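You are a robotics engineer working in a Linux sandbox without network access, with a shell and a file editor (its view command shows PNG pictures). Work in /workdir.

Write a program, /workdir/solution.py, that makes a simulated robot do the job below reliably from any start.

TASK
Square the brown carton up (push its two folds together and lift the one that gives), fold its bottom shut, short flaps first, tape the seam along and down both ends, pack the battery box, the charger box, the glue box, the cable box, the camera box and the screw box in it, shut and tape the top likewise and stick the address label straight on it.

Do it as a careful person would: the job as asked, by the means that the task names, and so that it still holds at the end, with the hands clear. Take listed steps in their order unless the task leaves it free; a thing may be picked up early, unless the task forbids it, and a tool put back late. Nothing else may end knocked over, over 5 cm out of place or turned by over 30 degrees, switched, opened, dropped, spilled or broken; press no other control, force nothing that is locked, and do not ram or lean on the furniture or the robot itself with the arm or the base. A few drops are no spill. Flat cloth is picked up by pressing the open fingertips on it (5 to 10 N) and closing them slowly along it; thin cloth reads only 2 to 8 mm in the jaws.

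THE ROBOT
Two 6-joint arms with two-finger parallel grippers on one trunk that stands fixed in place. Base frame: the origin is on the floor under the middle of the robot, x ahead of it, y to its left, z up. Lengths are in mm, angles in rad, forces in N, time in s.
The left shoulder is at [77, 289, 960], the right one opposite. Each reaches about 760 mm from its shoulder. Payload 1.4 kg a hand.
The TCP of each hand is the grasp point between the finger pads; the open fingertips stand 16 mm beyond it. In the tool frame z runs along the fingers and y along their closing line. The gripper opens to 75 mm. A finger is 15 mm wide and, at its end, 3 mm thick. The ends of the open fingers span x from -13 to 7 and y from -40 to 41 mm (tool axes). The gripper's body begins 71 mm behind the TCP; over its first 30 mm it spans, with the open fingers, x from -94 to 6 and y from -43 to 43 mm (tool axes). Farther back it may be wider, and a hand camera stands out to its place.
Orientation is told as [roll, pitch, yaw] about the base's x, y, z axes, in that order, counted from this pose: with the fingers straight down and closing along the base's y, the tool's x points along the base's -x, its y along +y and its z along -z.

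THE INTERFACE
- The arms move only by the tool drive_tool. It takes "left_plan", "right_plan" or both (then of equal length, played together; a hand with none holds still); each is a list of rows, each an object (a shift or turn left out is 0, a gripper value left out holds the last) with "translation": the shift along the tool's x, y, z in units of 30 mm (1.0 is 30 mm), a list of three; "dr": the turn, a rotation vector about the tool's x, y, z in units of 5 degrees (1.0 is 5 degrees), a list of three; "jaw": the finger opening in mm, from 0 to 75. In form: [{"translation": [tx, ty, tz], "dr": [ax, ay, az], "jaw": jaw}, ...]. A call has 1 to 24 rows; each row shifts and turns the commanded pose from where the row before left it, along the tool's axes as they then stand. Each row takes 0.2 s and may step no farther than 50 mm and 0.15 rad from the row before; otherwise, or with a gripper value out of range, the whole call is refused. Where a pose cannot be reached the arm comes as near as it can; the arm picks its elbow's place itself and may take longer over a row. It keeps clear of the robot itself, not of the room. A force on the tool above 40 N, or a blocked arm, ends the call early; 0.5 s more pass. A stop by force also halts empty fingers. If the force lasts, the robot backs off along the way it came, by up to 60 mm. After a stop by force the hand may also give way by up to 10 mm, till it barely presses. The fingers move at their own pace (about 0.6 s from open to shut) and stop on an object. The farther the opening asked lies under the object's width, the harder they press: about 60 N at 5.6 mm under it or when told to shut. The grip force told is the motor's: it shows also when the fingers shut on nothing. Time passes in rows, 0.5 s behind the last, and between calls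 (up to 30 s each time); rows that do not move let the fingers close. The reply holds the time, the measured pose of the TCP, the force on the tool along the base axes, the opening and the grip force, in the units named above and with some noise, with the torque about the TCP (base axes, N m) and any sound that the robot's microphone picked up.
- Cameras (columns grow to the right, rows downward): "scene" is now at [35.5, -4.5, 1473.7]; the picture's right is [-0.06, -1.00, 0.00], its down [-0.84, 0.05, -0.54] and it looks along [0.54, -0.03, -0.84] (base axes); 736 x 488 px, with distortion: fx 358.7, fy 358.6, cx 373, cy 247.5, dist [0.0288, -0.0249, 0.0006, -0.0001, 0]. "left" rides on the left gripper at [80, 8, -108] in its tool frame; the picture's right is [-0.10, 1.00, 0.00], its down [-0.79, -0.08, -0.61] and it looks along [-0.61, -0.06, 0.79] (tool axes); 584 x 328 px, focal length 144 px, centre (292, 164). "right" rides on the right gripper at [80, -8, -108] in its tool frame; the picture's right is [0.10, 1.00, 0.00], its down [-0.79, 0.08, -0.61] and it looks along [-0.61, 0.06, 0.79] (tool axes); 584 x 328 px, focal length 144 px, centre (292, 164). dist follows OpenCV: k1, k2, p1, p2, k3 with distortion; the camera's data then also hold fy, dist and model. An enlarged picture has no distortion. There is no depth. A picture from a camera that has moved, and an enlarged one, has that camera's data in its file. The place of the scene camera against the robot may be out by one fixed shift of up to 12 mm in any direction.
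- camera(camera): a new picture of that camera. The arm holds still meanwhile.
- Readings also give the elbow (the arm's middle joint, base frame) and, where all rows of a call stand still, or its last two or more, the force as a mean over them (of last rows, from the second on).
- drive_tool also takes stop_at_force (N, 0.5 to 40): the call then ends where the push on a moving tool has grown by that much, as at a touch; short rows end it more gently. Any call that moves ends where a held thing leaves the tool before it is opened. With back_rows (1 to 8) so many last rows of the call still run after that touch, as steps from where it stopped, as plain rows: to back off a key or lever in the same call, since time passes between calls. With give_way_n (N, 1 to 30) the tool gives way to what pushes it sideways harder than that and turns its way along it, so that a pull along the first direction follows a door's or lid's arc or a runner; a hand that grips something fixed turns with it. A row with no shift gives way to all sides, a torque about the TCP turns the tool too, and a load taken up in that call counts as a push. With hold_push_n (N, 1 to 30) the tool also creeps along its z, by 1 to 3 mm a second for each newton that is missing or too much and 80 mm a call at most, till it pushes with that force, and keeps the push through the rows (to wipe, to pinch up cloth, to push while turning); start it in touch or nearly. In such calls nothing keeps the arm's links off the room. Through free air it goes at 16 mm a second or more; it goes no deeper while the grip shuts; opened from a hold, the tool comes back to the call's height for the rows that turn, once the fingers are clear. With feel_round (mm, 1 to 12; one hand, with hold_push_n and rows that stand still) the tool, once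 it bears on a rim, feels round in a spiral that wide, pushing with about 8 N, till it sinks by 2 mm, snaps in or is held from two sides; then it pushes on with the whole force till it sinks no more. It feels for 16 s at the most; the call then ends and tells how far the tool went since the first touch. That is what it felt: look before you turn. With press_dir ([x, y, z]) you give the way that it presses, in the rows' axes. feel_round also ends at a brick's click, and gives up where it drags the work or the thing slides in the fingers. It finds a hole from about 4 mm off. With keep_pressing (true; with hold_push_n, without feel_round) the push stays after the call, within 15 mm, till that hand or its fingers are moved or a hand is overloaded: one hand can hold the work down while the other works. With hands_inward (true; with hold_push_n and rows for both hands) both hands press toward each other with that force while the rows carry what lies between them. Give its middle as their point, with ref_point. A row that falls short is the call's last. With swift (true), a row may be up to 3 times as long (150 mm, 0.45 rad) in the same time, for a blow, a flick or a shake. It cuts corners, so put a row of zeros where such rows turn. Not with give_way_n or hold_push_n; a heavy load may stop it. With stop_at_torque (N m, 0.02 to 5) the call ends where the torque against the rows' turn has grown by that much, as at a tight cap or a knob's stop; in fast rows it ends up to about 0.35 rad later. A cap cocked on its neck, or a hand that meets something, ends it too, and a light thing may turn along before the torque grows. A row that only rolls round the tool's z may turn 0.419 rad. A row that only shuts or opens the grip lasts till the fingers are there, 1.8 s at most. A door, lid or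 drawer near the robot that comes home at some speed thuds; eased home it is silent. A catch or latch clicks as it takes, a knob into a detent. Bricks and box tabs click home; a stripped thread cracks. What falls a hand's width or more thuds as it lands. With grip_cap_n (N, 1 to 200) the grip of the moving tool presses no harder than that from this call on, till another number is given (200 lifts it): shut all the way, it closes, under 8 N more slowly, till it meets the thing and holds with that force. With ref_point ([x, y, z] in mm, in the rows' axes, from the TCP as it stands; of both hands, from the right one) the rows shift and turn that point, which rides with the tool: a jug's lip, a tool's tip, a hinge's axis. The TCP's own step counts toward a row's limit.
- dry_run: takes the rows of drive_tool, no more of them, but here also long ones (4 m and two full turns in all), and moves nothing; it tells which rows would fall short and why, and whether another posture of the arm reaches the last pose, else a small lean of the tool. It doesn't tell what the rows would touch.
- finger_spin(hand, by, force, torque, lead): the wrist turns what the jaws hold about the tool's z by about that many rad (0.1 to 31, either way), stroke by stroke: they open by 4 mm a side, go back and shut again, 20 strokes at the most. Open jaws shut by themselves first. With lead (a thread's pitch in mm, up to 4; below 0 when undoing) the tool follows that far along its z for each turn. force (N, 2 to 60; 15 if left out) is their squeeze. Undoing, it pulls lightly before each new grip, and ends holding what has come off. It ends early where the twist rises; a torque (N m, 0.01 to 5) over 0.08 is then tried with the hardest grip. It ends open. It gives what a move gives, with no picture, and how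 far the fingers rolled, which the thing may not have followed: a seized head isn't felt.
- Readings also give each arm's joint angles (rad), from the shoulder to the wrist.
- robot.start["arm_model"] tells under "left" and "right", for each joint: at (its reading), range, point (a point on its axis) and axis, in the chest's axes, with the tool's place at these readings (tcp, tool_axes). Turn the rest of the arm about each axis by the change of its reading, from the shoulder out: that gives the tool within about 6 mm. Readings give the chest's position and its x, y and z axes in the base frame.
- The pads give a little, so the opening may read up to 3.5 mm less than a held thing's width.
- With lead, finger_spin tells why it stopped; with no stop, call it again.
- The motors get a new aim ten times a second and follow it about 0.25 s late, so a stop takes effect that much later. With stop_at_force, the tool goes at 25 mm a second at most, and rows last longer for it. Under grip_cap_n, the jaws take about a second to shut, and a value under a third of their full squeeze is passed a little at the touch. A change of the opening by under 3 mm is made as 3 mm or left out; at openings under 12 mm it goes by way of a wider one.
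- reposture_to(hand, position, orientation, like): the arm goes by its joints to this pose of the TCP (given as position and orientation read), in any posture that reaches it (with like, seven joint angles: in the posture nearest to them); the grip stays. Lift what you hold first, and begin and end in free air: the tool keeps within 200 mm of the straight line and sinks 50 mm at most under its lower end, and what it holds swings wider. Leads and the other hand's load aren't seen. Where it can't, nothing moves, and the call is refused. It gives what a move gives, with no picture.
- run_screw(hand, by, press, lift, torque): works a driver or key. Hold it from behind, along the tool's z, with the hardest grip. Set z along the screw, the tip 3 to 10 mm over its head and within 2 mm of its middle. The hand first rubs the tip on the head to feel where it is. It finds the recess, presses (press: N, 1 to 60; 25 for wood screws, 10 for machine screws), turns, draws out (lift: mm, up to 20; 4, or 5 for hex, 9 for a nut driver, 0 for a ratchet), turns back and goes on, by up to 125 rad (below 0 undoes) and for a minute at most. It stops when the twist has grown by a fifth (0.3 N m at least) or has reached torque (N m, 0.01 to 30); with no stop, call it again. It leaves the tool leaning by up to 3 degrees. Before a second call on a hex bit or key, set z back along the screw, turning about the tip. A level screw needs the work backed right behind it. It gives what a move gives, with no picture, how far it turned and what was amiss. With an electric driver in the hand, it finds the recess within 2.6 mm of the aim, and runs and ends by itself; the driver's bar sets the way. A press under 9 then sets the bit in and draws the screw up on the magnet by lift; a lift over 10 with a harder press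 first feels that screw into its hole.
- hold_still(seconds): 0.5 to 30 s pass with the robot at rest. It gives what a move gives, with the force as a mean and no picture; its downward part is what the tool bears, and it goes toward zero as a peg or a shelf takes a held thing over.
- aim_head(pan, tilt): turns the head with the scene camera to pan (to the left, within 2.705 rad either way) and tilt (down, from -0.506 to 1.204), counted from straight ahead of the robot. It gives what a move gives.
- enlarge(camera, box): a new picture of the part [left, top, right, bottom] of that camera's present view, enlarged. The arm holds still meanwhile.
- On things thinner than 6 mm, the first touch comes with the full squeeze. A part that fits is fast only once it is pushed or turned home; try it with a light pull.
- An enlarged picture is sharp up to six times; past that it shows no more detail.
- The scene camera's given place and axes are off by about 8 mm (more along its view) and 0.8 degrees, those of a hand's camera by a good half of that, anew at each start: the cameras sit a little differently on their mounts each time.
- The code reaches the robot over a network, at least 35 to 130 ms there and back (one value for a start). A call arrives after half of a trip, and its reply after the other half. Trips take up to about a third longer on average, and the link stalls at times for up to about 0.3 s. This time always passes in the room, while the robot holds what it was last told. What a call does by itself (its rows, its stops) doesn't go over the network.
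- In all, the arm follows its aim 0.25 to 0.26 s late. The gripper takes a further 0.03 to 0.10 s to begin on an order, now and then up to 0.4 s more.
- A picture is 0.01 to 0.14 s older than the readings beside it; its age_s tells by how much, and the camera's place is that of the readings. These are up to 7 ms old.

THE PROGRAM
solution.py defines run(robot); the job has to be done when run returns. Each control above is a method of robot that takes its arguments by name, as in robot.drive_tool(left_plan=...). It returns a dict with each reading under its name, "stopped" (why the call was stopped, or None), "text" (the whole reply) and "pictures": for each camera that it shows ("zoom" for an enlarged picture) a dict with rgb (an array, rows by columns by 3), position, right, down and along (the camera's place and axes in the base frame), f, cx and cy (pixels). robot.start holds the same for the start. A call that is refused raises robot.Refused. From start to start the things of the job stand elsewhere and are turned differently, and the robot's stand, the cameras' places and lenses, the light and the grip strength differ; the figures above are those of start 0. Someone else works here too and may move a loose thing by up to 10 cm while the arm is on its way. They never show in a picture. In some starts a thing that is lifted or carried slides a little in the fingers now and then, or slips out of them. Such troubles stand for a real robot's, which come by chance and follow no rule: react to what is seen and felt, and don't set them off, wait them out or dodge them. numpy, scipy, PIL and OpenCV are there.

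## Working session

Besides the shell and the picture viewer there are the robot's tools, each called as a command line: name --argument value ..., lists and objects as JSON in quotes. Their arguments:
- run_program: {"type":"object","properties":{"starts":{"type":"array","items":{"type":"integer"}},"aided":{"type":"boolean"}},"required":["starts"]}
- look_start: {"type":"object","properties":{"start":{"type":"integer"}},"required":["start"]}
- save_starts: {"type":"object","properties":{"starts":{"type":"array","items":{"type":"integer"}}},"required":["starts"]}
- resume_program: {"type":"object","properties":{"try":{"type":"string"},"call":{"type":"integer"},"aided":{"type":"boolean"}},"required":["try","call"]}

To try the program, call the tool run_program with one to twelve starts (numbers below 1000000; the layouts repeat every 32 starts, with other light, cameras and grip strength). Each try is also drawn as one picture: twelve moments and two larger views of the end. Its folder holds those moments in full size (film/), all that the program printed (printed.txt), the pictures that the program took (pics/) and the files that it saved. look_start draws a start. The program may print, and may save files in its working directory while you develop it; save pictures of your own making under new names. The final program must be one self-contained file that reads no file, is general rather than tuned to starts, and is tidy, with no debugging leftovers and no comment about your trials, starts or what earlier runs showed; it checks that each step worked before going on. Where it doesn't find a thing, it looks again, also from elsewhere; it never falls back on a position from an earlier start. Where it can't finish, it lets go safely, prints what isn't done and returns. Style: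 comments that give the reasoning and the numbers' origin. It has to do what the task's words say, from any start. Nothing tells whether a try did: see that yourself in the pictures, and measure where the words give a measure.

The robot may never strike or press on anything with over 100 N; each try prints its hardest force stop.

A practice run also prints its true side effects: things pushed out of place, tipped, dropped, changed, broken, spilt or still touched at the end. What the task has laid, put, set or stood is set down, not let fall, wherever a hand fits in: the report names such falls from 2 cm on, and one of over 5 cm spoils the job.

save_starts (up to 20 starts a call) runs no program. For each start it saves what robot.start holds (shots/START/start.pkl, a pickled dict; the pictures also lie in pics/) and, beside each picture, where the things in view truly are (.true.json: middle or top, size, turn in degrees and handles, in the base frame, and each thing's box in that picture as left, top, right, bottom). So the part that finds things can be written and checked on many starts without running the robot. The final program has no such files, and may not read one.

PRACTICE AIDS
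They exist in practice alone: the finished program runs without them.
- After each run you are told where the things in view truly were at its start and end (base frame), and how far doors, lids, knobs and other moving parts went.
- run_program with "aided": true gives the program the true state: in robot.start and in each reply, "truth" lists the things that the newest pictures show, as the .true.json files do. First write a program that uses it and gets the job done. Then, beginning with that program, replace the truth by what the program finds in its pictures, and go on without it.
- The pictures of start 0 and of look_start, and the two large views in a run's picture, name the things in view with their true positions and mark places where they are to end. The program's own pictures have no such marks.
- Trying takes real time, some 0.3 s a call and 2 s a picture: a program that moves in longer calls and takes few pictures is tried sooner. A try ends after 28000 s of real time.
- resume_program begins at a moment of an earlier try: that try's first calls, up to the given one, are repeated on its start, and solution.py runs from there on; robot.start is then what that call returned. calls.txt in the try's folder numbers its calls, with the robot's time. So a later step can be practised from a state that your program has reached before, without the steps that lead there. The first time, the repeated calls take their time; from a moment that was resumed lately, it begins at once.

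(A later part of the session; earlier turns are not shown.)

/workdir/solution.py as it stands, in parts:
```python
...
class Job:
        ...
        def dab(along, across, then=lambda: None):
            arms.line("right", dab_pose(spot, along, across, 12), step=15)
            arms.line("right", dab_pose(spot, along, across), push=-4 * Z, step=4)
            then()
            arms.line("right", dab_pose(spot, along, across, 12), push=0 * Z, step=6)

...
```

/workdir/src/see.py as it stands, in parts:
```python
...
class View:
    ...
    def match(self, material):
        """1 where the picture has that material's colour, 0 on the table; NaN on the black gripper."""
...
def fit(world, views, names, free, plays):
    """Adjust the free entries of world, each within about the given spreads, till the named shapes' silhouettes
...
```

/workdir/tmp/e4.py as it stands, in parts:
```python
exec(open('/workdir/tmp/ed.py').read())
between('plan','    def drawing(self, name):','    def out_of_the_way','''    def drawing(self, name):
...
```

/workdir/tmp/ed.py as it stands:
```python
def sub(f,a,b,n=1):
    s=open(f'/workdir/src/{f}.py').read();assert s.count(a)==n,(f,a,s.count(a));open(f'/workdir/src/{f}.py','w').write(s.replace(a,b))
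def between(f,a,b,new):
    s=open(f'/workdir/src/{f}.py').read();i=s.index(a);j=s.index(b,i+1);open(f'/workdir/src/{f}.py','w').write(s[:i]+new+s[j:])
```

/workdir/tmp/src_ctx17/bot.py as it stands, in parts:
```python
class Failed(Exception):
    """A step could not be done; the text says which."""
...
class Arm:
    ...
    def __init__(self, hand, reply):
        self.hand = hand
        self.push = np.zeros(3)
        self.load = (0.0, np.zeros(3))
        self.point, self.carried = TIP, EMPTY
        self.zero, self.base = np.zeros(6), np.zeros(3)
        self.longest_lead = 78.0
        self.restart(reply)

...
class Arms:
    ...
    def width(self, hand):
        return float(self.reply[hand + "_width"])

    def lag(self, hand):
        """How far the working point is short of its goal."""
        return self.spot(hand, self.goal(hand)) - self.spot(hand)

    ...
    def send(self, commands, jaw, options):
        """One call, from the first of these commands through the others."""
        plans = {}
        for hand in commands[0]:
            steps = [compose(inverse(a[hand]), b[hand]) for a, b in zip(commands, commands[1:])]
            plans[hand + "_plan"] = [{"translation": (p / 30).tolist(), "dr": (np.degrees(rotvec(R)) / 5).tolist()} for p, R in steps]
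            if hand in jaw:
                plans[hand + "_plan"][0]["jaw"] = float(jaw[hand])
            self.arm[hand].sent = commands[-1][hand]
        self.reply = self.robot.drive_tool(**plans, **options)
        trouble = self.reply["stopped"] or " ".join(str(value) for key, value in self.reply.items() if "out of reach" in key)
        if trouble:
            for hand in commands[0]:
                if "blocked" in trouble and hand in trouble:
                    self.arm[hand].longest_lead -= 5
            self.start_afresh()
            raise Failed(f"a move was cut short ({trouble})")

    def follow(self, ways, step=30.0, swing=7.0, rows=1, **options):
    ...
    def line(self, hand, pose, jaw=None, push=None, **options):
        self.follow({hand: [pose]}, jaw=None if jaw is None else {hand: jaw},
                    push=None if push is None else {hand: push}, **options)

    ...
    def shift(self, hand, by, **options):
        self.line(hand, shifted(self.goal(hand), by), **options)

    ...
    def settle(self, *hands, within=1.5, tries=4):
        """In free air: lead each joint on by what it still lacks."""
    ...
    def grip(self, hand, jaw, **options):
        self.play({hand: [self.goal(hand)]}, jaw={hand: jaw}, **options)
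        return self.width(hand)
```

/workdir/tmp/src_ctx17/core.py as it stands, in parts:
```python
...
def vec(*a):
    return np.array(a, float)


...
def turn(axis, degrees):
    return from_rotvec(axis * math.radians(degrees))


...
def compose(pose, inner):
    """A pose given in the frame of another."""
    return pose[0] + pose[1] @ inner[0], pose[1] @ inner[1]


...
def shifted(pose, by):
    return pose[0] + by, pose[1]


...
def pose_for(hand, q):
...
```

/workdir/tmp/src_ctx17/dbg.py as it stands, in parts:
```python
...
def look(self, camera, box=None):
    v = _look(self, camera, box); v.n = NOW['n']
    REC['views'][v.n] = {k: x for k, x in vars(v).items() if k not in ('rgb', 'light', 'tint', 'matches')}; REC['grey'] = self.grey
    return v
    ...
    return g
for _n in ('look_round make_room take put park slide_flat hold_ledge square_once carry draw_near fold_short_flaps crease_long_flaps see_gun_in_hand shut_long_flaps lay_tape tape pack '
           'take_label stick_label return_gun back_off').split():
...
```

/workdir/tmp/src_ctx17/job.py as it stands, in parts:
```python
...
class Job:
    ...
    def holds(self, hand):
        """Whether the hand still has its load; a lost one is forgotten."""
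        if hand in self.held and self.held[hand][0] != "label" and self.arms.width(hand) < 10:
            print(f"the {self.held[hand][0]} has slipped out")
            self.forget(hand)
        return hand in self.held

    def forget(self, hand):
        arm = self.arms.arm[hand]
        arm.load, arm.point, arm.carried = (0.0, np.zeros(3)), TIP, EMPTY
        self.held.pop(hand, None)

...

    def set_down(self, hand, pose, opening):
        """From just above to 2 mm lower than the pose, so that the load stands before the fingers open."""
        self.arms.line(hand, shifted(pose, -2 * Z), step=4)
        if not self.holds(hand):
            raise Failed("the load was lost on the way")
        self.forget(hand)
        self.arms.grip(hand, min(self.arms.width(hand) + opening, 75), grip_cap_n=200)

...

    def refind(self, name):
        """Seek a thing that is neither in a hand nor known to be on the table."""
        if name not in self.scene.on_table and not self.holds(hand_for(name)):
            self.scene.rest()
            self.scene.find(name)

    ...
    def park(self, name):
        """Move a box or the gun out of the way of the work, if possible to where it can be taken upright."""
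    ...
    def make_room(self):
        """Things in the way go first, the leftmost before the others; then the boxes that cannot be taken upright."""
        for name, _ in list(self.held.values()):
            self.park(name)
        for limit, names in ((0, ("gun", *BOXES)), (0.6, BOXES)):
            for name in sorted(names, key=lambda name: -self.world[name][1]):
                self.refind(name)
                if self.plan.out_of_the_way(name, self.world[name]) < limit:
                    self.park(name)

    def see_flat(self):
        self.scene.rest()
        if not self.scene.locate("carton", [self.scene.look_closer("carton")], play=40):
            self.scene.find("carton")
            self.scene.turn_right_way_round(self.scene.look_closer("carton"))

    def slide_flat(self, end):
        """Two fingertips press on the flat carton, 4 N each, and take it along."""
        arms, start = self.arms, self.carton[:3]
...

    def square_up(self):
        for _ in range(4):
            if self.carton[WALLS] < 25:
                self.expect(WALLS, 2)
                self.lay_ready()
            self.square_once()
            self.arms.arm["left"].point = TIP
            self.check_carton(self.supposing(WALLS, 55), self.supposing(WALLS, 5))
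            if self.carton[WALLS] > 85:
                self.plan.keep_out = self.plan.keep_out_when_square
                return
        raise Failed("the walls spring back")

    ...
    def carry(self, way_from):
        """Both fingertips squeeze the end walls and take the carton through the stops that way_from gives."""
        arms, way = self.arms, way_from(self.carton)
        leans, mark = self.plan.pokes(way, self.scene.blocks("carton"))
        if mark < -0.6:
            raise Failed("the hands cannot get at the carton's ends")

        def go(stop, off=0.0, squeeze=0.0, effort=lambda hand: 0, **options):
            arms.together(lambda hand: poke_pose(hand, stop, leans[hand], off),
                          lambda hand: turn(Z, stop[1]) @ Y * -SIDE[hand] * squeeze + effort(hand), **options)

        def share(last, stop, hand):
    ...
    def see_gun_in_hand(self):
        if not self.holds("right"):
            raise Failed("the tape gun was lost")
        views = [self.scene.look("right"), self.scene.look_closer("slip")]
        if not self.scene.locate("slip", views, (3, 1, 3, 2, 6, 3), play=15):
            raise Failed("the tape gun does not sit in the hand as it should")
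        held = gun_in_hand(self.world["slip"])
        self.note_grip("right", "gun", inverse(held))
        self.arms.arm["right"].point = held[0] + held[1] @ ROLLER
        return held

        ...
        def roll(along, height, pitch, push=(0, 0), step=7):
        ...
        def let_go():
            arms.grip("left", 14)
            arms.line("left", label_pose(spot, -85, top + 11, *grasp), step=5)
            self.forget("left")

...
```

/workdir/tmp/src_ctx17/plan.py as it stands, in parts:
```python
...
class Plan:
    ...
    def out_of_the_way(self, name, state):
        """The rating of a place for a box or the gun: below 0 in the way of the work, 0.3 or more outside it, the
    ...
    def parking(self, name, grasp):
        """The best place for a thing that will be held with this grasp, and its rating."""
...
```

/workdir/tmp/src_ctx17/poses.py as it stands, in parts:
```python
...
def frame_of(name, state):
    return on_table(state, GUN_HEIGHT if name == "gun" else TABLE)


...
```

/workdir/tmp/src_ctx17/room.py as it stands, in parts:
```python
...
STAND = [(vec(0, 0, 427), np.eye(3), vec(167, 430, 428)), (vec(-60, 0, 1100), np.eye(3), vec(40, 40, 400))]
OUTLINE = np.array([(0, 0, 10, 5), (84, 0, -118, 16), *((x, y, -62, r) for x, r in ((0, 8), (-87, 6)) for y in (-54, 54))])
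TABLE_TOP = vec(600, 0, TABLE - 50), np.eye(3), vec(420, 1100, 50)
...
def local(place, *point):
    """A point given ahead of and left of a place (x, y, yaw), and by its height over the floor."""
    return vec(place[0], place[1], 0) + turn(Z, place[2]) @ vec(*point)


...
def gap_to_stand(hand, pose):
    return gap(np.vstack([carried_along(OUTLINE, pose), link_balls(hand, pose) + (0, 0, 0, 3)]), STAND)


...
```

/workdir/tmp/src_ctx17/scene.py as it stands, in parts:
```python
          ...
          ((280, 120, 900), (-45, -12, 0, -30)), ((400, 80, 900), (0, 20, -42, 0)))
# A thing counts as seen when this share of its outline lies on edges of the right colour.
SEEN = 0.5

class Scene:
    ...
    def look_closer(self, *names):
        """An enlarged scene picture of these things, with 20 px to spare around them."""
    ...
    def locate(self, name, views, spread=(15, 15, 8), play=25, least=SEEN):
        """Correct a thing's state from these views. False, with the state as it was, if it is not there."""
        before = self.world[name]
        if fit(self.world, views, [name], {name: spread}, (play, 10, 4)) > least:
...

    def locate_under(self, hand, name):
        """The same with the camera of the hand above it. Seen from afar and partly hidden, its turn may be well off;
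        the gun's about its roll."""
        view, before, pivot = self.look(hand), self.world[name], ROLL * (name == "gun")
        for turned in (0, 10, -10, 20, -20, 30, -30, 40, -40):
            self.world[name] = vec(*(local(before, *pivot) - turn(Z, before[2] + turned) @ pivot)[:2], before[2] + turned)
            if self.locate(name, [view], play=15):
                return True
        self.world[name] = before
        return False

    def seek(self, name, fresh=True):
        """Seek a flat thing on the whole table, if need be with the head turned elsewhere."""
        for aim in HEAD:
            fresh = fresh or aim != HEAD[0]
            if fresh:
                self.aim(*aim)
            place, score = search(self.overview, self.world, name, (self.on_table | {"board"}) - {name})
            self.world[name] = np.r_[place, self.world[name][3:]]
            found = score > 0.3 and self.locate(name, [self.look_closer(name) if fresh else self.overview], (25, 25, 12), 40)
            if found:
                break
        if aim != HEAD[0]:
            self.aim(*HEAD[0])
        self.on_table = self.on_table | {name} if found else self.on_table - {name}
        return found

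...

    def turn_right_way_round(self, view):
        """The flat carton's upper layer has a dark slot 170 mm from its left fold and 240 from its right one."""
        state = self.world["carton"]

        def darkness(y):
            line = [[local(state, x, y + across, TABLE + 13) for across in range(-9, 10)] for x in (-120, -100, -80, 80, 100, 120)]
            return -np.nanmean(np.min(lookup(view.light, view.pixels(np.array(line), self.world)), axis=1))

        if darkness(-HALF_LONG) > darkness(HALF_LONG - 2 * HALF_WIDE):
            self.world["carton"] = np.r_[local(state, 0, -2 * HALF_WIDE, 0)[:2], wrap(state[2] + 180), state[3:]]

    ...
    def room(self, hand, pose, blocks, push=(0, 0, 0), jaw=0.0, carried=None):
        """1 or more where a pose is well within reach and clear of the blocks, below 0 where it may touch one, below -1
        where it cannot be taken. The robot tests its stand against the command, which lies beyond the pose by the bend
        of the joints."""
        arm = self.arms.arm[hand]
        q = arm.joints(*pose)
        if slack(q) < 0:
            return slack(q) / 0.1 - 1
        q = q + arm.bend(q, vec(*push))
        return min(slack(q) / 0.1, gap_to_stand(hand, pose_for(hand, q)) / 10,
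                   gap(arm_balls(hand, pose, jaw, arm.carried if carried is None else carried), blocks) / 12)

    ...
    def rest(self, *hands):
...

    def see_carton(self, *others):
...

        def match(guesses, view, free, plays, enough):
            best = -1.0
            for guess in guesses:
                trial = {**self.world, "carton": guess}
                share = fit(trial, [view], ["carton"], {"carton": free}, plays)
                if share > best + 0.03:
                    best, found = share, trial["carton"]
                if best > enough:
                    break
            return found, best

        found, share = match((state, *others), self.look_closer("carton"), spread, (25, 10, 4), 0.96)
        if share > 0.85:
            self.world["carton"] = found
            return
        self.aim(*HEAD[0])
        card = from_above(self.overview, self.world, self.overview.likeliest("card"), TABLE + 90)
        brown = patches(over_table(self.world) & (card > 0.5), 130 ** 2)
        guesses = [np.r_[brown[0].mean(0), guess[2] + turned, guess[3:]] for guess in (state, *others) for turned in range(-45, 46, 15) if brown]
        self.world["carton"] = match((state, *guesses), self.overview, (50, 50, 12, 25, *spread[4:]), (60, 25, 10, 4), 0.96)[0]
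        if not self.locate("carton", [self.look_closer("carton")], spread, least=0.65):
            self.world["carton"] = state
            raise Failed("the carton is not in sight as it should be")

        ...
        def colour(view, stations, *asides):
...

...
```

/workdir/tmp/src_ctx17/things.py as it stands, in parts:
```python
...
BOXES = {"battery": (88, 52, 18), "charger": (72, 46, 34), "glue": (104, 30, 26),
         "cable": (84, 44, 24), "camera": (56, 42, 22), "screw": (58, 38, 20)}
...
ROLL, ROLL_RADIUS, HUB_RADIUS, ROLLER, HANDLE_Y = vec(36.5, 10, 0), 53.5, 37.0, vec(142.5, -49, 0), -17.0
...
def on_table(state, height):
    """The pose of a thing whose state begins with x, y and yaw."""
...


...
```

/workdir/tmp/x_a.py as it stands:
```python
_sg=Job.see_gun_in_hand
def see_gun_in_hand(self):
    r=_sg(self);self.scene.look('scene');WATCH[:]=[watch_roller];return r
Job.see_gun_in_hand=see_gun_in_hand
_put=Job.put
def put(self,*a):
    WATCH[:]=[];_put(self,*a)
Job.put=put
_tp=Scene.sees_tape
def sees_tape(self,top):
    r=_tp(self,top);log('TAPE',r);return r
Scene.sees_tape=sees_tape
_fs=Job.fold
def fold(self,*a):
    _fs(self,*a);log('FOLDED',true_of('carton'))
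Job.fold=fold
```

```bash
cd /workdir; cat > tmp/e1.py <<'E'
exec(open('/workdir/tmp/ed.py').read())
sub('room','(84, 0, -118, 16), *((x','(84, 0, -118, 21), *((x')
sub('bot','''        self.longest_lead = 78.0
''','''        # Both grow more careful when the robot objects.
        self.longest_lead, self.off_the_stand = 78.0, 0.0
''')
sub('bot','''                    self.arm[hand].longest_lead -= 5
''','''                    self.arm[hand].longest_lead -= 5
                if "robot's body" in trouble:
                    self.arm[hand].off_the_stand = 8.0
''')
sub('scene','gap_to_stand(hand, pose_for(hand, q)) / 10,','(gap_to_stand(hand, pose_for(hand, q)) - arm.off_the_stand) / 10,')
between('scene','    def locate_under(self','    def seek(self','''    def locate_under(self, hand, name):
        """The same with the camera of the hand above it, which hides some of it. Seen from afar, its turn may be
        well off; the gun's about its roll."""
        view, before, pivot = self.look(hand), self.world[name], ROLL * (name == "gun")
        guesses = [vec(*(local(before, *pivot) - turn(Z, before[2] + turned) @ pivot)[:2], before[2] + turned)
                   for turned in (0, 10, -10, 20, -20, 30, -30, 40, -40)]
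        found, share = self.best_match(name, guesses, view, (15, 15, 8), (15, 10, 4), 0.6)
        if share > GLIMPSED:
            self.world[name] = found
        return share > GLIMPSED

    def best_match(self, name, guesses, view, spread, plays, enough):
        """The state that fits best when begun from these guesses, the earlier ones first, and its share."""
        best = -1.0
        for guess in guesses:
            trial = {**self.world, name: guess}
            share = fit(trial, [view], [name], {name: spread}, plays)
            if share > best + 0.03:
                best, found = share, trial[name]
            if best > enough:
                break
        return found, best

''')
sub('scene','''# A thing counts as seen when this share of its outline lies on edges of the right colour.
SEEN = 0.5''','''# A thing counts as seen when this share of its outline lies on edges of the right colour; less will do where a hand hides some of it.
SEEN, GLIMPSED = 0.5, 0.4''')
between('scene','        def match(guesses','        found, share = match(','')
sub('scene','match((state, *others), self.look_closer','self.best_match("carton", (state, *others), self.look_closer')
sub('scene','= match((state, *guesses), self.overview','= self.best_match("carton", (state, *guesses), self.overview')
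sub('scene','''    def turn_right_way_round(''','''    def moved_boxes(self):
        """The boxes that someone has moved on the table. One that is seen nowhere counts as hidden where it was."""
        before = {name: self.world[name] for name in BOXES if name in self.on_table}
        view = before and self.look_closer(*before)
        for name, place in before.items():
            if not (self.locate(name, [view]) or self.seek(name)) or np.linalg.norm((self.world[name] - place)[:2]) < 15:
                self.world[name] = place
                self.on_table.add(name)
        return [name for name, place in before.items() if self.world[name] is not place]

    def turn_right_way_round(''')
sub('job','(3, 1, 3, 2, 6, 3), play=15):','(3, 1, 3, 2, 6, 3), play=15, least=GLIMPSED):')
between('job','    def set_down(self','    def refind(','''    def let_go(self, hand, opening):
        if not self.holds(hand):
            raise Failed("the load was lost on the way")
        self.forget(hand)
        self.arms.grip(hand, min(self.arms.width(hand) + opening, 75), grip_cap_n=200)

    def put(self, hand, place, seen_free=False):
        """The hand aims 2 mm too low, so that the load stands before the fingers open."""
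        arms, scene, (name, grasp) = self.arms, self.scene, self.held[hand]
        pose = compose(frame_of(name, place), grasp)
        scene.go(hand, shifted(pose, 55 * Z))
        arms.line(hand, shifted(pose, 14 * Z), step=12)
        arms.settle(hand, within=2.5, tries=2)
        arms.line(hand, shifted(pose, -2 * Z), step=4)
        too_high = max(-arms.lag(hand)[2], 0)
        if name in BOXES and too_high > 8 and not seen_free:
            # Either the box has slid in the fingers, or another one has come to lie here.
            arms.shift(hand, 60 * Z, step=15)
            scene.rest(hand)
            return self.put(hand, self.plan.parking(name, grasp)[0] if scene.moved_boxes() else place, seen_free=True)
        self.let_go(hand, 16)
        self.world[name] = np.array(place[:3])
        scene.on_table.add(name)
        arms.shift(hand, (60 + too_high) * Z, step=15)
        scene.locate_under(hand, name)

''')
sub('job','''                if self.plan.out_of_the_way(name, self.world[name]) < limit:
                    self.park(name)
''','''                if self.plan.out_of_the_way(name, self.world[name]) < limit:
                    self.park(name)

    def keep_room(self):
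        """Someone may have moved a box back into the way."""
        self.scene.rest()
        for name in self.scene.moved_boxes():
            if self.plan.out_of_the_way(name, self.world[name]) < 0:
                self.park(name)
        self.scene.rest()
''')
sub('job','''    def square_up(self):
        for _ in range(4):
''','''    def square_up(self):
        for _ in range(4):
            self.keep_room()
''')
sub('job','''        arms, way = self.arms, way_from(self.carton)
''','''        self.keep_room()
        arms, way = self.arms, way_from(self.carton)
''')
E
python3 tmp/e1.py; grep -n 'set_down\|let_go' src/*.py; sed -n '/    def pack(self/,/# ---- label/p' src/job.py
```

```text
src/job.py:113:    def let_go(self, hand, opening):
src/job.py:133:        self.let_go(hand, 16)
src/job.py:632:        self.set_down("left", inside, 13)
src/job.py:697:        def let_go():
src/job.py:703:        dab(42, 0, let_go)
    def pack(self, name):
        arms, scene = self.arms, self.scene
        if name in self.packed:
            return
        self.check_carton()
        if name not in scene.on_table and not self.holds("left"):
            # It has slipped out of the fingers, maybe over the carton.
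            scene.go("left", self.over_carton())
            if scene.sees_inside(name):
                return self.packed.add(name)
        if self.holds("left") and distance(self.carton, self.plan.packing) > 14:
            self.park(name)
        self.move_to(self.plan.packing)
        self.fetch(name)
        entry, inside = self.over_carton(), packing_pose(self.carton, name, self.held["left"][1])
        scene.go("left", entry)
        if not self.holds("left"):
            raise Failed("the load was lost on the way")
        self.confirm_carton()
        arms.settle("left", within=3, tries=2)
        arms.line("left", blend(entry, inside, 0.8), step=15)
        self.packed.add(name)
        arms.line("left", shifted(inside, 10 * Z), step=10)
        self.set_down("left", inside, 13)
        arms.line("left", blend(inside, entry, 0.2), step=8)
        arms.line("left", entry, step=20)
        if not scene.sees_inside(name):
            scene.rest()
            if scene.seek(name):
                self.packed.remove(name)
                raise Failed("the box lies on the table")

    # ---- label
```

```bash
cd /workdir; cat > tmp/e1.py <<'E'
exec(open('/workdir/tmp/ed.py').read())
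sub('job','''        self.set_down("left", inside, 13)
''','''        arms.line("left", shifted(inside, -2 * Z), step=4)
        self.let_go("left", 13)
''')
sub('job','''        def let_go():
            arms.grip("left", 14)''','''        def slip_off():
            arms.grip("left", 14)''')
sub('job','dab(42, 0, let_go)','dab(42, 0, slip_off)')
E
python3 tmp/e1.py; sed -i 's/take put park slide_flat/take put park keep_room slide_flat/' src/dbg.py; ./mk.sh src/dbg.py tmp/x_a.py; python3 -m pyflakes solution.py 2>/dev/null | head; (OMP_NUM_THREADS=1 python3 -W ignore tmp/kin.py 0 31 14 18 20 5 2>&1 | tail -12 | cut -c1-220) & (OMP_NUM_THREADS=1 python3 -W ignore tmp/kin.py 10 13 3 23 15 19 2>&1 | tail -12 | cut -c1-220); wait
```

```text
AttributeError: 'NoneType' object has no attribute 'shape'
"""

The above exception was the direct cause of the following exception:

Traceback (most recent call last):
  File "/workdir/tmp/kin.py", line 129, in <module>
    for text,im in (mp.Pool(2).imap(go,N) if len(N)>1 else map(go,N)): print(text,flush=True);ims.append(im)
                    ^^^^^^^^^^^^^^^^^^^^^^^^^^^^^^^^^^^^^^^^^^^^^^^^
AttributeError: 'NoneType' object has no attribute 'shape'
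AttributeError: 'NoneType' object has no attribute 'shape'
"""

The above exception was the direct cause of the following exception:

Traceback (most recent call last):
  File "/workdir/tmp/kin.py", line 129, in <module>
    for text,im in (mp.Pool(2).imap(go,N) if len(N)>1 else map(go,N)): print(text,flush=True);ims.append(im)
                    ^^^^^^^^^^^^^^^^^^^^^^^^^^^^^^^^^^^^^^^^^^^^^^^^
AttributeError: 'NoneType' object has no attribute 'shape'
```

```bash
cd /workdir; grep -n 'Scene\.\|S\.\(locate\|look\|seek\)\|locate_under' tmp/kin.py | cut -c1-170
```

```text
(no output)
```

```bash
cd /workdir; grep -n 'locate\|look\|seek' tmp/kin.py | cut -c1-190; tail -12 tmp/kin.py | cut -c1-200
```

```text
53:    sc.survey=survey;sc.look=sc.look_closer=sc.aim=sc.see_carton=pic;sc.sees_tape=sc.sees_inside=lambda top:True;sc.locate=lambda *a,**k:not(sys._getframe(1).f_code.co_name=='on_feeder' a
67:        loc=sc.locate
68:        def locate(name,*a,**k):
73:        sc.locate=locate;sc.see_carton=lambda *a:jitter('carton',(4,4,1.5))
117:            if name in('look round','make room'): ims.append(picture(job,str(n)))
    p=job.plan
    head=f'{n}({n%32}): {rob.counts}' if n>=32 else f'{n}: near {p.near:.0f} tip {p.tipping} tape {p.taping} pack {p.packing} sq {p.squaring} {rob.counts} calls {rob.n} pics {rob.pics} T {rob.rows*.2+
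    low={}
    for (st,key),(v,wh) in rob.worst.items():
        if v<((-3 if n>=32 else 1) if 'reach' in key else -6 if n>=32 else -2) and v<low.get((key,wh),(99,))[0]: low[key,wh]=(v,st)
    out+=[f'  {key} {v:.0f} {wh} ({st})' for (key,wh),(v,st) in low.items()]
    return '\n'.join([head]+out),np.hstack(ims) if len(ims)==2 else np.hstack(ims*2)
if __name__=='__main__':
    import multiprocessing as mp
    N=[int(a) for a in sys.argv[1:] if a.isdigit()] or list(pickle.load(open('/workdir/tmp/worlds.pkl','rb')));ims=[]
    for text,im in (mp.Pool(2).imap(go,N) if len(N)>1 else map(go,N)): print(text,flush=True);ims.append(im)
    ims+=[ims[0]*0]*(len(ims)%2);cv2.imwrite('/workdir/tmp/t.png',np.vstack([np.hstack(ims[i:i+2]) for i in range(0,len(ims),2)]))
```

```bash
cd /workdir; sed -i '53s/sc.survey=survey;/sc.survey=survey;sc.moved_boxes=list;sc.locate_under=lambda h,n:sc.locate(n);/' tmp/kin.py; python3 -W ignore tmp/kin.py 0 31 14 18 20 5 10 13 3 23 15 19 2>&1 | cut -c1-200 | tail -32
```

```text
0: near 294 tip [400. -50.   0.] tape [450. -85.  47.] pack [400. -50.   0.] sq [ 500. -180.  -16.] {'put': 9, 'draw_near': 1, 'slide_flat': 1, 'carry': 7} calls 546 pics 68 T 1209 cpu 21 []
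31: near 237 tip [385. -50.   0.] tape [450. -85.  47.] pack [385. -50.   0.] sq [ 470. -180.    0.] {'put': 9, 'draw_near': 1, 'slide_flat': 1, 'carry': 6} calls 538 pics 65 T 1178 cpu 20 []
14: near 183 tip [340.  -5.   0.] tape [ 400. -135.   41.] pack [340.  -5.   0.] sq [ 455. -220.   -8.] {'put': 10, 'slide_flat': 1, 'carry': 6} calls 536 pics 65 T 1171 cpu 23 []
18: near 204 tip [355. -50.   0.] tape [ 420. -115.   41.] pack [355. -50.   0.] sq [ 455. -280.  -16.] {'put': 10, 'slide_flat': 1, 'carry': 7} calls 555 pics 68 T 1231 cpu 25 []
20: near 246 tip [400. -50.   0.] tape [ 430. -105.   44.] pack [400. -50.   0.] sq [ 455. -280.  -16.] {'put': 10, 'slide_flat': 4, 'carry': 7} calls 590 pics 71 T 1306 cpu 35 []
5: near 237 tip [385. -50.   0.] tape [440. -95.  44.] pack [385. -50.   0.] sq [ 455. -260.   -8.] {'put': 9, 'slide_flat': 1, 'carry': 7} calls 542 pics 68 T 1199 cpu 26 []
10: near 249 tip [385. -50.   0.] tape [440. -95.  44.] pack [385. -50.   0.] sq [ 455. -260.   -8.] {'put': 8, 'slide_flat': 1, 'carry': 7} calls 531 pics 68 T 1191 cpu 27 []
13: near 240 tip [385. -50.   0.] tape [440. -95.  44.] pack [385. -50.   0.] sq [ 485. -280.  -16.] {'put': 8, 'slide_flat': 1, 'carry': 7} calls 530 pics 68 T 1188 cpu 28 []
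3: near 216 tip [400. -50.   0.] tape [450. -85.  47.] pack [400. -50.   0.] sq [ 455. -240.   -8.] {'put': 9, 'slide_flat': 1, 'carry': 6} calls 535 pics 65 T 1176 cpu 22 []
23: near 258 tip [400. -50.   0.] tape [450. -85.  47.] pack [400. -50.   0.] sq [ 470. -200.    0.] {'put': 8, 'slide_flat': 1, 'carry': 7} calls 529 pics 68 T 1178 cpu 21 []
15: near 336 tip [415. -50.   0.] tape [450. -85.  47.] pack [400. -50.   0.] sq [ 515. -220.   -8.] {'put': 8, 'draw_near': 1, 'slide_flat': 1, 'carry': 7} calls 535 pics 68 T 1197 cpu 21 []
19: near 234 tip [400. -50.   0.] tape [450. -85.  47.] pack [400. -50.   0.] sq [470. -60.   0.] {'put': 6, 'slide_flat': 1, 'carry': 6} calls 497 pics 65 T 1108 cpu 18 []
```

run_program --starts '[0,15,11,13,19,25,26,3]' --aided true

```text
start 0: the program ran to its end; ended at 1399 s after 797 calls; force stops 0; side effects: none; picture: runs/104_start0/film.png
truly, at the start (base frame, mm): battery box middle [346.0, 21.0, 749.0], turned -77.0 degrees; brown carton inside top [457.0, -125.0, 828.0], turned -102.0 degrees; charger box middle [384.0, 131.0, 757.0], turned -24.0 degrees; glue box middle [626.0, 223.0, 753.0], turned -175.0 degrees; cable box middle [577.0, 56.0, 752.0], turned -111.0 degrees; camera box middle [453.0, 259.0, 751.0], turned 21.0 degrees; screw box middle [490.0, 66.0, 750.0], turned -156.0 degrees; address label middle [674.0, 63.0, 815.0], turned -78.0 degrees; brown carton left bottom flap middle [420.0, -82.0, 749.0], turned to 0.0 degrees (shut 90.0, open 0.0); brown carton front bottom flap middle [409.0, -115.0, 742.0], turned to 0.0 degrees (shut 90.0, open 0.0); brown carton back bottom flap middle [375.0, -282.0, 752.0], turned to 0.0 degrees (shut 90.0, open 0.0); brown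 carton left wall middle [508.0, -100.0, 749.0], turned to 2.0 degrees (shut 90.0, open 0.0); brown carton back wall middle [467.0, -300.0, 752.0], turned to 178.0 degrees (shut 90.0, open 0.0); brown carton left top flap middle [596.0, -118.0, 749.0], turned to 0.0 degrees (shut 90.0, open 0.0); label feeder middle [700.0, 68.0, 777.0], turned -78.0 degrees
truly, at the end (base frame, mm): brown carton middle [476.0, -51.0, 792.0], turned -45.0 degrees; address label middle [390.0, -151.0, 845.0], turned -135.0 degrees
truly, parts that move: brown carton left bottom flap turns from 90 (shut) to 0 (open) degrees: 0 at the start, -0.5 to 156.1 on the way, 89.7 at the end; brown carton front bottom flap turns from 90 (shut) to 0 (open) degrees: 0 at the start, -0.1 to 90.3 on the way, 90 at the end; brown carton back bottom flap turns from 90 (shut) to 0 (open) degrees: 0 at the start, 0 to 90.3 on the way, 90 at the end; brown carton left wall turns from 90 (shut) to 0 (open) degrees: 2 at the start, 2 to 92.9 on the way, 88.3 at the end; brown carton back wall turns from 90 (shut) to 0 (open) degrees: 178 at the start, 45 to 178 on the way, 91.7 at the end; brown carton left top flap turns from 90 (shut) to 0 (open) degrees: 0 at the start, -0.3 to 158.4 on the way, 93.8 at the end; brown carton front top flap turns from 90 (shut) to 0 (open) degrees: 0 at the start, 0 to 90.4 on the way, 90.3 at the end; brown carton back top flap turns from 90 (shut) to 0 (open) degrees: 0 at the start, -0.4 to 90.3 on the way, 90.1 at the end
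tape the top: a move was cut short (stopped in row 6 (right hand): the held thing left the tool; the commanded pose is now the measured one)
the gun has slipped out
The parcel is packed, taped and labelled.

start 15: the program ran to its end; ended at 1443 s after 806 calls; force stops 0; side effects: none; picture: runs/104_start15/film.png
truly, at the start (base frame, mm): brown carton middle [495.0, -231.0, 742.0], turned -76.0 degrees; battery box middle [428.0, 159.0, 749.0], turned 4.0 degrees; brown carton inside top [452.0, -242.0, 828.0], turned -76.0 degrees; charger box middle [525.0, 56.0, 757.0], turned 91.0 degrees; glue box middle [490.0, 362.0, 753.0], turned -143.0 degrees; cable box middle [618.0, 113.0, 752.0], turned -106.0 degrees; camera box middle [493.0, 264.0, 751.0], turned -168.0 degrees; screw box middle [611.0, -43.0, 750.0], turned -157.0 degrees; address label middle [596.0, 263.0, 815.0], turned -95.0 degrees; brown carton left bottom flap middle [399.0, -219.0, 749.0], turned to 0.0 degrees (shut 90.0, open 0.0); brown carton front bottom flap middle [404.0, -254.0, 742.0], turned to 0.0 degrees (shut 90.0, open 0.0); brown carton left wall middle [486.0, -197.0, 749.0], turned to 2.0 degrees (shut 90.0, open 0.0); brown carton left top flap middle [573.0, -175.0, 749.0], turned to 0.0 degrees (shut 90.0, open 0.0); brown carton front top flap middle [586.0, -208.0, 742.0], turned to 0.0 degrees (shut 90.0, open 0.0); brown carton back bottom flap middle [446.0, -419.0, 752.0], turned to 0.0 degrees (shut 90.0, open 0.0); brown carton back wall middle [537.0, -396.0, 752.0], turned to 178.0 degrees (shut 90.0, open 0.0)
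truly, at the end (base frame, mm): brown carton middle [505.0, -8.0, 792.0], turned -42.0 degrees; address label middle [418.0, -112.0, 845.0], turned -133.0 degrees
truly, parts that move: brown carton left bottom flap turns from 90 (shut) to 0 (open) degrees: 0 at the start, -2 to 156 on the way, 89.7 at the end; brown carton front bottom flap turns from 90 (shut) to 0 (open) degrees: 0 at the start, -1.6 to 90.4 on the way, 90 at the end; brown carton left wall turns from 90 (shut) to 0 (open) degrees: 2 at the start, 2 to 123 on the way, 90.9 at the end; brown carton left top flap turns from 90 (shut) to 0 (open) degrees: 0 at the start, 0 to 155.5 on the way, 92.1 at the end; brown carton front top flap turns from 90 (shut) to 0 (open) degrees: 0 at the start, -1.2 to 90.4 on the way, 90.3 at the end; brown carton back bottom flap turns from 90 (shut) to 0 (open) degrees: 0 at the start, -1.9 to 90.4 on the way, 90 at the end; brown carton back wall turns from 90 (shut) to 0 (open) degrees: 178 at the start, 45 to 178 on the way, 89.1 at the end; brown carton back top flap turns from 90 (shut) to 0 (open) degrees: 0 at the start, 0 to 90.4 on the way, 90.2 at the end
The parcel is packed, taped and labelled.

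start 11: the program ran to its end; ended at 1352 s after 747 calls; force stops 0; side effects: none; picture: runs/104_start11/film.png
truly, at the start (base frame, mm): brown carton middle [427.0, -151.0, 742.0], turned -78.0 degrees; battery box middle [392.0, 48.0, 749.0], turned -101.0 degrees; brown carton inside top [384.0, -160.0, 828.0], turned -78.0 degrees; charger box middle [283.0, 315.0, 757.0], turned -88.0 degrees; glue box middle [531.0, 324.0, 753.0], turned -20.0 degrees; cable box middle [372.0, 372.0, 752.0], turned 79.0 degrees; camera box middle [521.0, 44.0, 751.0], turned -59.0 degrees; screw box middle [453.0, 137.0, 750.0], turned 5.0 degrees; address label middle [646.0, 154.0, 815.0], turned -108.0 degrees; brown carton left bottom flap middle [332.0, -135.0, 749.0], turned to 0.0 degrees (shut 90.0, open 0.0); brown carton front bottom flap middle [336.0, -170.0, 742.0], turned to 0.0 degrees (shut 90.0, open 0.0); brown carton left wall middle [420.0, -117.0, 749.0], turned to 2.0 degrees (shut 90.0, open 0.0); brown carton left top flap middle [508.0, -98.0, 749.0], turned to 0.0 degrees (shut 90.0, open 0.0); brown carton front top flap middle [519.0, -131.0, 742.0], turned to 0.0 degrees (shut 90.0, open 0.0); brown carton back bottom flap middle [371.0, -336.0, 752.0], turned to 0.0 degrees (shut 90.0, open 0.0); brown carton back wall middle [463.0, -317.0, 752.0], turned to 178.0 degrees (shut 90.0, open 0.0)
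truly, at the end (base frame, mm): brown carton middle [483.0, -29.0, 792.0], turned -48.0 degrees; address label middle [391.0, -126.0, 845.0], turned -139.0 degrees; red tape gun middle [440.0, -599.0, 769.0], turned 7.0 degrees
truly, parts that move: brown carton left bottom flap turns from 90 (shut) to 0 (open) degrees: 0 at the start, -0.2 to 154.5 on the way, 89.7 at the end; brown carton front bottom flap turns from 90 (shut) to 0 (open) degrees: 0 at the start, -1.6 to 90.4 on the way, 90 at the end; brown carton left wall turns from 90 (shut) to 0 (open) degrees: 2 at the start, 2 to 93 on the way, 89.7 at the end; brown carton left top flap turns from 90 (shut) to 0 (open) degrees: 0 at the start, 0 to 154.9 on the way, 91.3 at the end; brown carton front top flap turns from 90 (shut) to 0 (open) degrees: 0 at the start, -0.1 to 90.4 on the way, 90.3 at the end; brown carton back bottom flap turns from 90 (shut) to 0 (open) degrees: 0 at the start, -1.6 to 90.3 on the way, 90 at the end; brown carton back wall turns from 90 (shut) to 0 (open) degrees: 178 at the start, 45 to 178 on the way, 90.3 at the end; brown carton back top flap turns from 90 (shut) to 0 (open) degrees: 0 at the start, 0 to 90.4 on the way, 90.1 at the end
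pack the battery box: a move was cut short (stopped in row 5 (left hand): the held thing left the tool; the commanded pose is now the measured one)
the battery has slipped out
The parcel is packed, taped and labelled.

start 13: the program ran to its end; ended at 1450 s after 829 calls; force stops 0; side effects: none; picture: runs/104_start13/film.png
truly, at the start (base frame, mm): brown carton middle [492.0, -318.0, 742.0], turned -87.0 degrees; battery box middle [324.0, -95.0, 749.0], turned 121.0 degrees; brown carton inside top [447.0, -321.0, 828.0], turned -87.0 degrees; charger box middle [303.0, 120.0, 757.0], turned 20.0 degrees; glue box middle [438.0, 194.0, 753.0], turned 56.0 degrees; cable box middle [488.0, -93.0, 752.0], turned 176.0 degrees; camera box middle [536.0, 166.0, 751.0], turned 54.0 degrees; screw box middle [537.0, 76.0, 750.0], turned -118.0 degrees; address label middle [615.0, 0.0, 815.0], turned -90.0 degrees; brown carton left bottom flap middle [400.0, -288.0, 749.0], turned to 0.0 degrees (shut 90.0, open 0.0); brown carton front bottom flap middle [398.0, -324.0, 742.0], turned to 0.0 degrees (shut 90.0, open 0.0); brown carton left wall middle [490.0, -283.0, 749.0], turned to 2.0 degrees (shut 90.0, open 0.0); brown carton back bottom flap middle [407.0, -493.0, 752.0], turned to 0.0 degrees (shut 90.0, open 0.0); brown carton left top flap middle [579.0, -278.0, 749.0], turned to 0.0 degrees (shut 90.0, open 0.0); brown carton front top flap middle [585.0, -313.0, 742.0], turned to 0.0 degrees (shut 90.0, open 0.0); brown carton back wall middle [501.0, -488.0, 752.0], turned to 178.0 degrees (shut 90.0, open 0.0)
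truly, at the end (base frame, mm): brown carton middle [437.0, -78.0, 792.0], turned -44.0 degrees; address label middle [350.0, -175.0, 845.0], turned -134.0 degrees; red tape gun middle [428.0, -722.0, 769.0], turned 5.0 degrees; brown carton back wall middle [312.0, -199.0, 792.0], turned to 88.5 degrees (shut 90.0, open 0.0); brown carton back top flap middle [342.0, -168.0, 843.0], turned to 90.1 degrees (shut 90.0, open 0.0)
truly, parts that move: brown carton left bottom flap turns from 90 (shut) to 0 (open) degrees: 0 at the start, -1.1 to 157.3 on the way, 89.7 at the end; brown carton front bottom flap turns from 90 (shut) to 0 (open) degrees: 0 at the start, -0.1 to 90.3 on the way, 90 at the end; brown carton left wall turns from 90 (shut) to 0 (open) degrees: 2 at the start, 2 to 110.3 on the way, 91.5 at the end; brown carton back bottom flap turns from 90 (shut) to 0 (open) degrees: 0 at the start, 0 to 90.4 on the way, 90 at the end; brown carton left top flap turns from 90 (shut) to 0 (open) degrees: 0 at the start, 0 to 151.3 on the way, 90 at the end; brown carton front top flap turns from 90 (shut) to 0 (open) degrees: 0 at the start, 0 to 90.3 on the way, 90.2 at the end; brown carton back wall turns from 90 (shut) to 0 (open) degrees: 178 at the start, 45 to 178 on the way, 88.5 at the end; brown carton back top flap turns from 90 (shut) to 0 (open) degrees: 0 at the start, 0 to 90.3 on the way, 90.1 at the end
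pack the charger box: the fingers did not close on the charger
The parcel is packed, taped and labelled.

start 19: the program ran to its end; ended at 225 s after 183 calls; force stops 0; side effects: none; picture: runs/104_start19/film.png
truly, at the start (base frame, mm): battery box middle [333.0, 139.0, 749.0], turned -29.0 degrees; brown carton inside top [439.0, -35.0, 828.0], turned -75.0 degrees; charger box middle [343.0, 254.0, 757.0], turned -23.0 degrees; glue box middle [514.0, 265.0, 753.0], turned 80.0 degrees; cable box middle [321.0, 376.0, 752.0], turned -53.0 degrees; camera box middle [673.0, 101.0, 751.0], turned -119.0 degrees; screw box middle [441.0, 265.0, 750.0], turned 91.0 degrees; address label middle [633.0, 225.0, 815.0], turned -80.0 degrees; brown carton left bottom flap middle [386.0, -13.0, 749.0], turned to 0.0 degrees (shut 90.0, open 0.0); brown carton front bottom flap middle [391.0, -48.0, 742.0], turned to 0.0 degrees (shut 90.0, open 0.0); brown carton left wall middle [473.0, 11.0, 749.0], turned to 2.0 degrees (shut 90.0, open 0.0); brown carton back bottom flap middle [436.0, -212.0, 752.0], turned to 0.0 degrees (shut 90.0, open 0.0); brown carton back wall middle [526.0, -187.0, 752.0], turned to 178.0 degrees (shut 90.0, open 0.0); brown carton left top flap middle [560.0, 34.0, 749.0], turned to 0.0 degrees (shut 90.0, open 0.0); label feeder middle [659.0, 230.0, 777.0], turned -80.0 degrees; brown carton back top flap middle [617.0, -163.0, 752.0], turned to 0.0 degrees (shut 90.0, open 0.0)
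truly, at the end (base frame, mm): brown carton middle [482.0, -23.0, 742.0], turned -75.0 degrees; battery box middle [359.0, 447.0, 749.0], turned -45.0 degrees; brown carton inside top [439.0, -35.0, 828.0], turned -75.0 degrees; charger box middle [343.0, 254.0, 757.0], turned -23.0 degrees; glue box middle [514.0, 265.0, 753.0], turned 80.0 degrees; cable box middle [321.0, 376.0, 752.0], turned -53.0 degrees; camera box middle [624.0, 125.0, 761.0], turned -118.0 degrees; screw box middle [441.0, 265.0, 750.0], turned 91.0 degrees; address label middle [633.0, 225.0, 815.0], turned -80.0 degrees
truly, parts that move: brown carton left bottom flap turns from 90 (shut) to 0 (open) degrees: 0 at the start, 0 to 0 on the way, 0 at the end; brown carton front bottom flap turns from 90 (shut) to 0 (open) degrees: 0 at the start, 0 to 0 on the way, 0 at the end; brown carton left wall turns from 90 (shut) to 0 (open) degrees: 2 at the start, 2 to 2 on the way, 2 at the end; brown carton back bottom flap turns from 90 (shut) to 0 (open) degrees: 0 at the start, 0 to 0 on the way, 0 at the end; brown carton back wall turns from 90 (shut) to 0 (open) degrees: 178 at the start, 178 to 178 on the way, 178 at the end; brown carton left top flap turns from 90 (shut) to 0 (open) degrees: 0 at the start, 0 to 0 on the way, 0 at the end; brown carton back top flap turns from 90 (shut) to 0 (open) degrees: 0 at the start, 0 to 0 on the way, 0 at the end; brown carton front top flap turns from 90 (shut) to 0 (open) degrees: 0 at the start, 0 to 0 on the way, 0 at the end
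make room: the camera is not in sight
make room: the camera is not in sight
make room: the camera is not in sight
make room: the camera is not in sight
make room: the camera is not in sight
make room: the camera is not in sight
Not done: make room; square the carton up; turn its bottom up; fold the bottom flaps; tape the bottom; stand it upright; pack the battery box; pack the charger box; pack the glue box; pack the cable box; pack the camera box; pack the screw box; fold the top flaps; tape the top; stick the label on

start 25: the program ran to its end; ended at 1304 s after 747 calls; force stops 0; side effects: none; picture: runs/104_start25/film.png
truly, at the start (base frame, mm): battery box middle [387.0, 116.0, 749.0], turned -144.0 degrees; brown carton inside top [445.0, -105.0, 828.0], turned -90.0 degrees; charger box middle [601.0, 267.0, 757.0], turned 140.0 degrees; glue box middle [444.0, 211.0, 753.0], turned -178.0 degrees; cable box middle [515.0, 85.0, 752.0], turned -2.0 degrees; camera box middle [432.0, 336.0, 751.0], turned -15.0 degrees; screw box middle [550.0, 158.0, 750.0], turned -67.0 degrees; address label middle [665.0, 150.0, 815.0], turned -90.0 degrees; brown carton left bottom flap middle [400.0, -70.0, 749.0], turned to 0.0 degrees (shut 90.0, open 0.0); brown carton front bottom flap middle [396.0, -105.0, 742.0], turned to 0.0 degrees (shut 90.0, open 0.0); brown carton left wall middle [490.0, -70.0, 749.0], turned to 2.0 degrees (shut 90.0, open 0.0); brown carton back bottom flap middle [396.0, -275.0, 752.0], turned to 0.0 degrees (shut 90.0, open 0.0); brown carton back wall middle [490.0, -275.0, 752.0], turned to 178.0 degrees (shut 90.0, open 0.0); brown carton left top flap middle [580.0, -70.0, 749.0], turned to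 0.0 degrees (shut 90.0, open 0.0); brown carton front top flap middle [584.0, -105.0, 742.0], turned to 0.0 degrees (shut 90.0, open 0.0); brown carton back top flap middle [584.0, -275.0, 752.0], turned to 0.0 degrees (shut 90.0, open 0.0)
truly, at the end (base frame, mm): brown carton middle [517.0, -21.0, 792.0], turned -43.0 degrees; address label middle [436.0, -118.0, 845.0], turned -133.0 degrees; red tape gun middle [495.0, -570.0, 769.0], turned 4.0 degrees
truly, parts that move: brown carton left bottom flap turns from 90 (shut) to 0 (open) degrees: 0 at the start, -0.1 to 160.1 on the way, 89.7 at the end; brown carton front bottom flap turns from 90 (shut) to 0 (open) degrees: 0 at the start, -0.1 to 90.4 on the way, 90 at the end; brown carton left wall turns from 90 (shut) to 0 (open) degrees: 2 at the start, 2 to 93 on the way, 89.9 at the end; brown carton back bottom flap turns from 90 (shut) to 0 (open) degrees: 0 at the start, 0 to 90.5 on the way, 90 at the end; brown carton back wall turns from 90 (shut) to 0 (open) degrees: 178 at the start, 45 to 178 on the way, 90.1 at the end; brown carton left top flap turns from 90 (shut) to 0 (open) degrees: 0 at the start, 0 to 153.7 on the way, 90.7 at the end; brown carton front top flap turns from 90 (shut) to 0 (open) degrees: 0 at the start, 0 to 90.3 on the way, 90.2 at the end; brown carton back top flap turns from 90 (shut) to 0 (open) degrees: 0 at the start, -0.1 to 90.3 on the way, 90.2 at the end
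The parcel is packed, taped and labelled.

start 26: the program ran to its end; ended at 1286 s after 733 calls; force stops 0; side effects: none; picture: runs/104_start26/film.png
truly, at the start (base frame, mm): brown carton middle [390.0, -155.0, 742.0], turned -90.0 degrees; battery box middle [256.0, 39.0, 749.0], turned 30.0 degrees; brown carton inside top [345.0, -155.0, 828.0], turned -90.0 degrees; charger box middle [313.0, 295.0, 757.0], turned 63.0 degrees; glue box middle [221.0, 191.0, 753.0], turned -89.0 degrees; cable box middle [287.0, 148.0, 752.0], turned 101.0 degrees; camera box middle [505.0, 207.0, 751.0], turned 126.0 degrees; screw box middle [414.0, 137.0, 750.0], turned -177.0 degrees; address label middle [565.0, 100.0, 815.0], turned -90.0 degrees; brown carton left bottom flap middle [300.0, -120.0, 749.0], turned to 0.0 degrees (shut 90.0, open 0.0); brown carton front bottom flap middle [296.0, -155.0, 742.0], turned to 0.0 degrees (shut 90.0, open 0.0); brown carton left wall middle [390.0, -120.0, 749.0], turned to 2.0 degrees (shut 90.0, open 0.0); brown carton left top flap middle [480.0, -120.0, 749.0], turned to 0.0 degrees (shut 90.0, open 0.0); brown carton front top flap middle [484.0, -155.0, 742.0], turned to 0.0 degrees (shut 90.0, open 0.0); brown carton back bottom flap middle [296.0, -325.0, 752.0], turned to 0.0 degrees (shut 90.0, open 0.0); brown carton back wall middle [390.0, -325.0, 752.0], turned to 178.0 degrees (shut 90.0, open 0.0)
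truly, at the end (base frame, mm): brown carton middle [476.0, -62.0, 792.0], turned -49.0 degrees; address label middle [384.0, -157.0, 845.0], turned -139.0 degrees; red tape gun middle [394.0, -623.0, 769.0], turned 4.0 degrees
truly, parts that move: brown carton left bottom flap turns from 90 (shut) to 0 (open) degrees: 0 at the start, -1.2 to 164.1 on the way, 89.7 at the end; brown carton front bottom flap turns from 90 (shut) to 0 (open) degrees: 0 at the start, -1.6 to 90.6 on the way, 90 at the end; brown carton left wall turns from 90 (shut) to 0 (open) degrees: 2 at the start, 2 to 93 on the way, 89.3 at the end; brown carton left top flap turns from 90 (shut) to 0 (open) degrees: 0 at the start, -0.8 to 160.6 on the way, 95 at the end; brown carton front top flap turns from 90 (shut) to 0 (open) degrees: 0 at the start, 0 to 90.5 on the way, 90.4 at the end; brown carton back bottom flap turns from 90 (shut) to 0 (open) degrees: 0 at the start, -1.6 to 90.5 on the way, 90 at the end; brown carton back wall turns from 90 (shut) to 0 (open) degrees: 178 at the start, 45 to 178 on the way, 90.7 at the end; brown carton back top flap turns from 90 (shut) to 0 (open) degrees: 0 at the start, 0 to 90.5 on the way, 90.3 at the end
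The parcel is packed, taped and labelled.

start 3: the program ran to its end; ended at 1354 s after 748 calls; force stops 0; side effects: none; picture: runs/104_start3/film.png
truly, at the start (base frame, mm): brown carton middle [395.0, -235.0, 742.0], turned -99.0 degrees; battery box middle [333.0, 6.0, 749.0], turned 125.0 degrees; brown carton inside top [351.0, -228.0, 828.0], turned -99.0 degrees; charger box middle [369.0, 258.0, 757.0], turned -5.0 degrees; glue box middle [356.0, 138.0, 753.0], turned 102.0 degrees; cable box middle [473.0, -13.0, 752.0], turned 27.0 degrees; camera box middle [446.0, 67.0, 751.0], turned 4.0 degrees; screw box middle [578.0, 196.0, 750.0], turned 90.0 degrees; address label middle [645.0, 44.0, 815.0], turned -113.0 degrees; brown carton left bottom flap middle [312.0, -186.0, 749.0], turned to 0.0 degrees (shut 90.0, open 0.0); brown carton left wall middle [401.0, -201.0, 749.0], turned to 2.0 degrees (shut 90.0, open 0.0); brown carton front bottom flap middle [303.0, -220.0, 742.0], turned to 0.0 degrees (shut 90.0, open 0.0); brown carton left top flap middle [490.0, -216.0, 749.0], turned to 0.0 degrees (shut 90.0, open 0.0); brown carton front top flap middle [488.0, -251.0, 742.0], turned to 0.0 degrees (shut 90.0, open 0.0); brown carton back bottom flap middle [275.0, -388.0, 752.0], turned to 0.0 degrees (shut 90.0, open 0.0); brown carton back wall middle [368.0, -403.0, 752.0], turned to 178.0 degrees (shut 90.0, open 0.0)
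truly, at the end (base frame, mm): brown carton middle [521.0, -26.0, 792.0], turned -43.0 degrees; address label middle [443.0, -131.0, 845.0], turned -132.0 degrees; red tape gun middle [469.0, -667.0, 769.0], turned 20.0 degrees
truly, parts that move: brown carton left bottom flap turns from 90 (shut) to 0 (open) degrees: 0 at the start, -1.2 to 156.3 on the way, 89.7 at the end; brown carton left wall turns from 90 (shut) to 0 (open) degrees: 2 at the start, 2 to 115.7 on the way, 90.6 at the end; brown carton front bottom flap turns from 90 (shut) to 0 (open) degrees: 0 at the start, -0.1 to 90.3 on the way, 90 at the end; brown carton left top flap turns from 90 (shut) to 0 (open) degrees: 0 at the start, 0 to 155.4 on the way, 91.8 at the end; brown carton front top flap turns from 90 (shut) to 0 (open) degrees: 0 at the start, 0 to 90.3 on the way, 90.2 at the end; brown carton back bottom flap turns from 90 (shut) to 0 (open) degrees: 0 at the start, -1.2 to 90.4 on the way, 90 at the end; brown carton back wall turns from 90 (shut) to 0 (open) degrees: 178 at the start, 45 to 178 on the way, 89.4 at the end; brown carton back top flap turns from 90 (shut) to 0 (open) degrees: 0 at the start, -0.2 to 90.4 on the way, 90.1 at the end
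The parcel is packed, taped and labelled.
```

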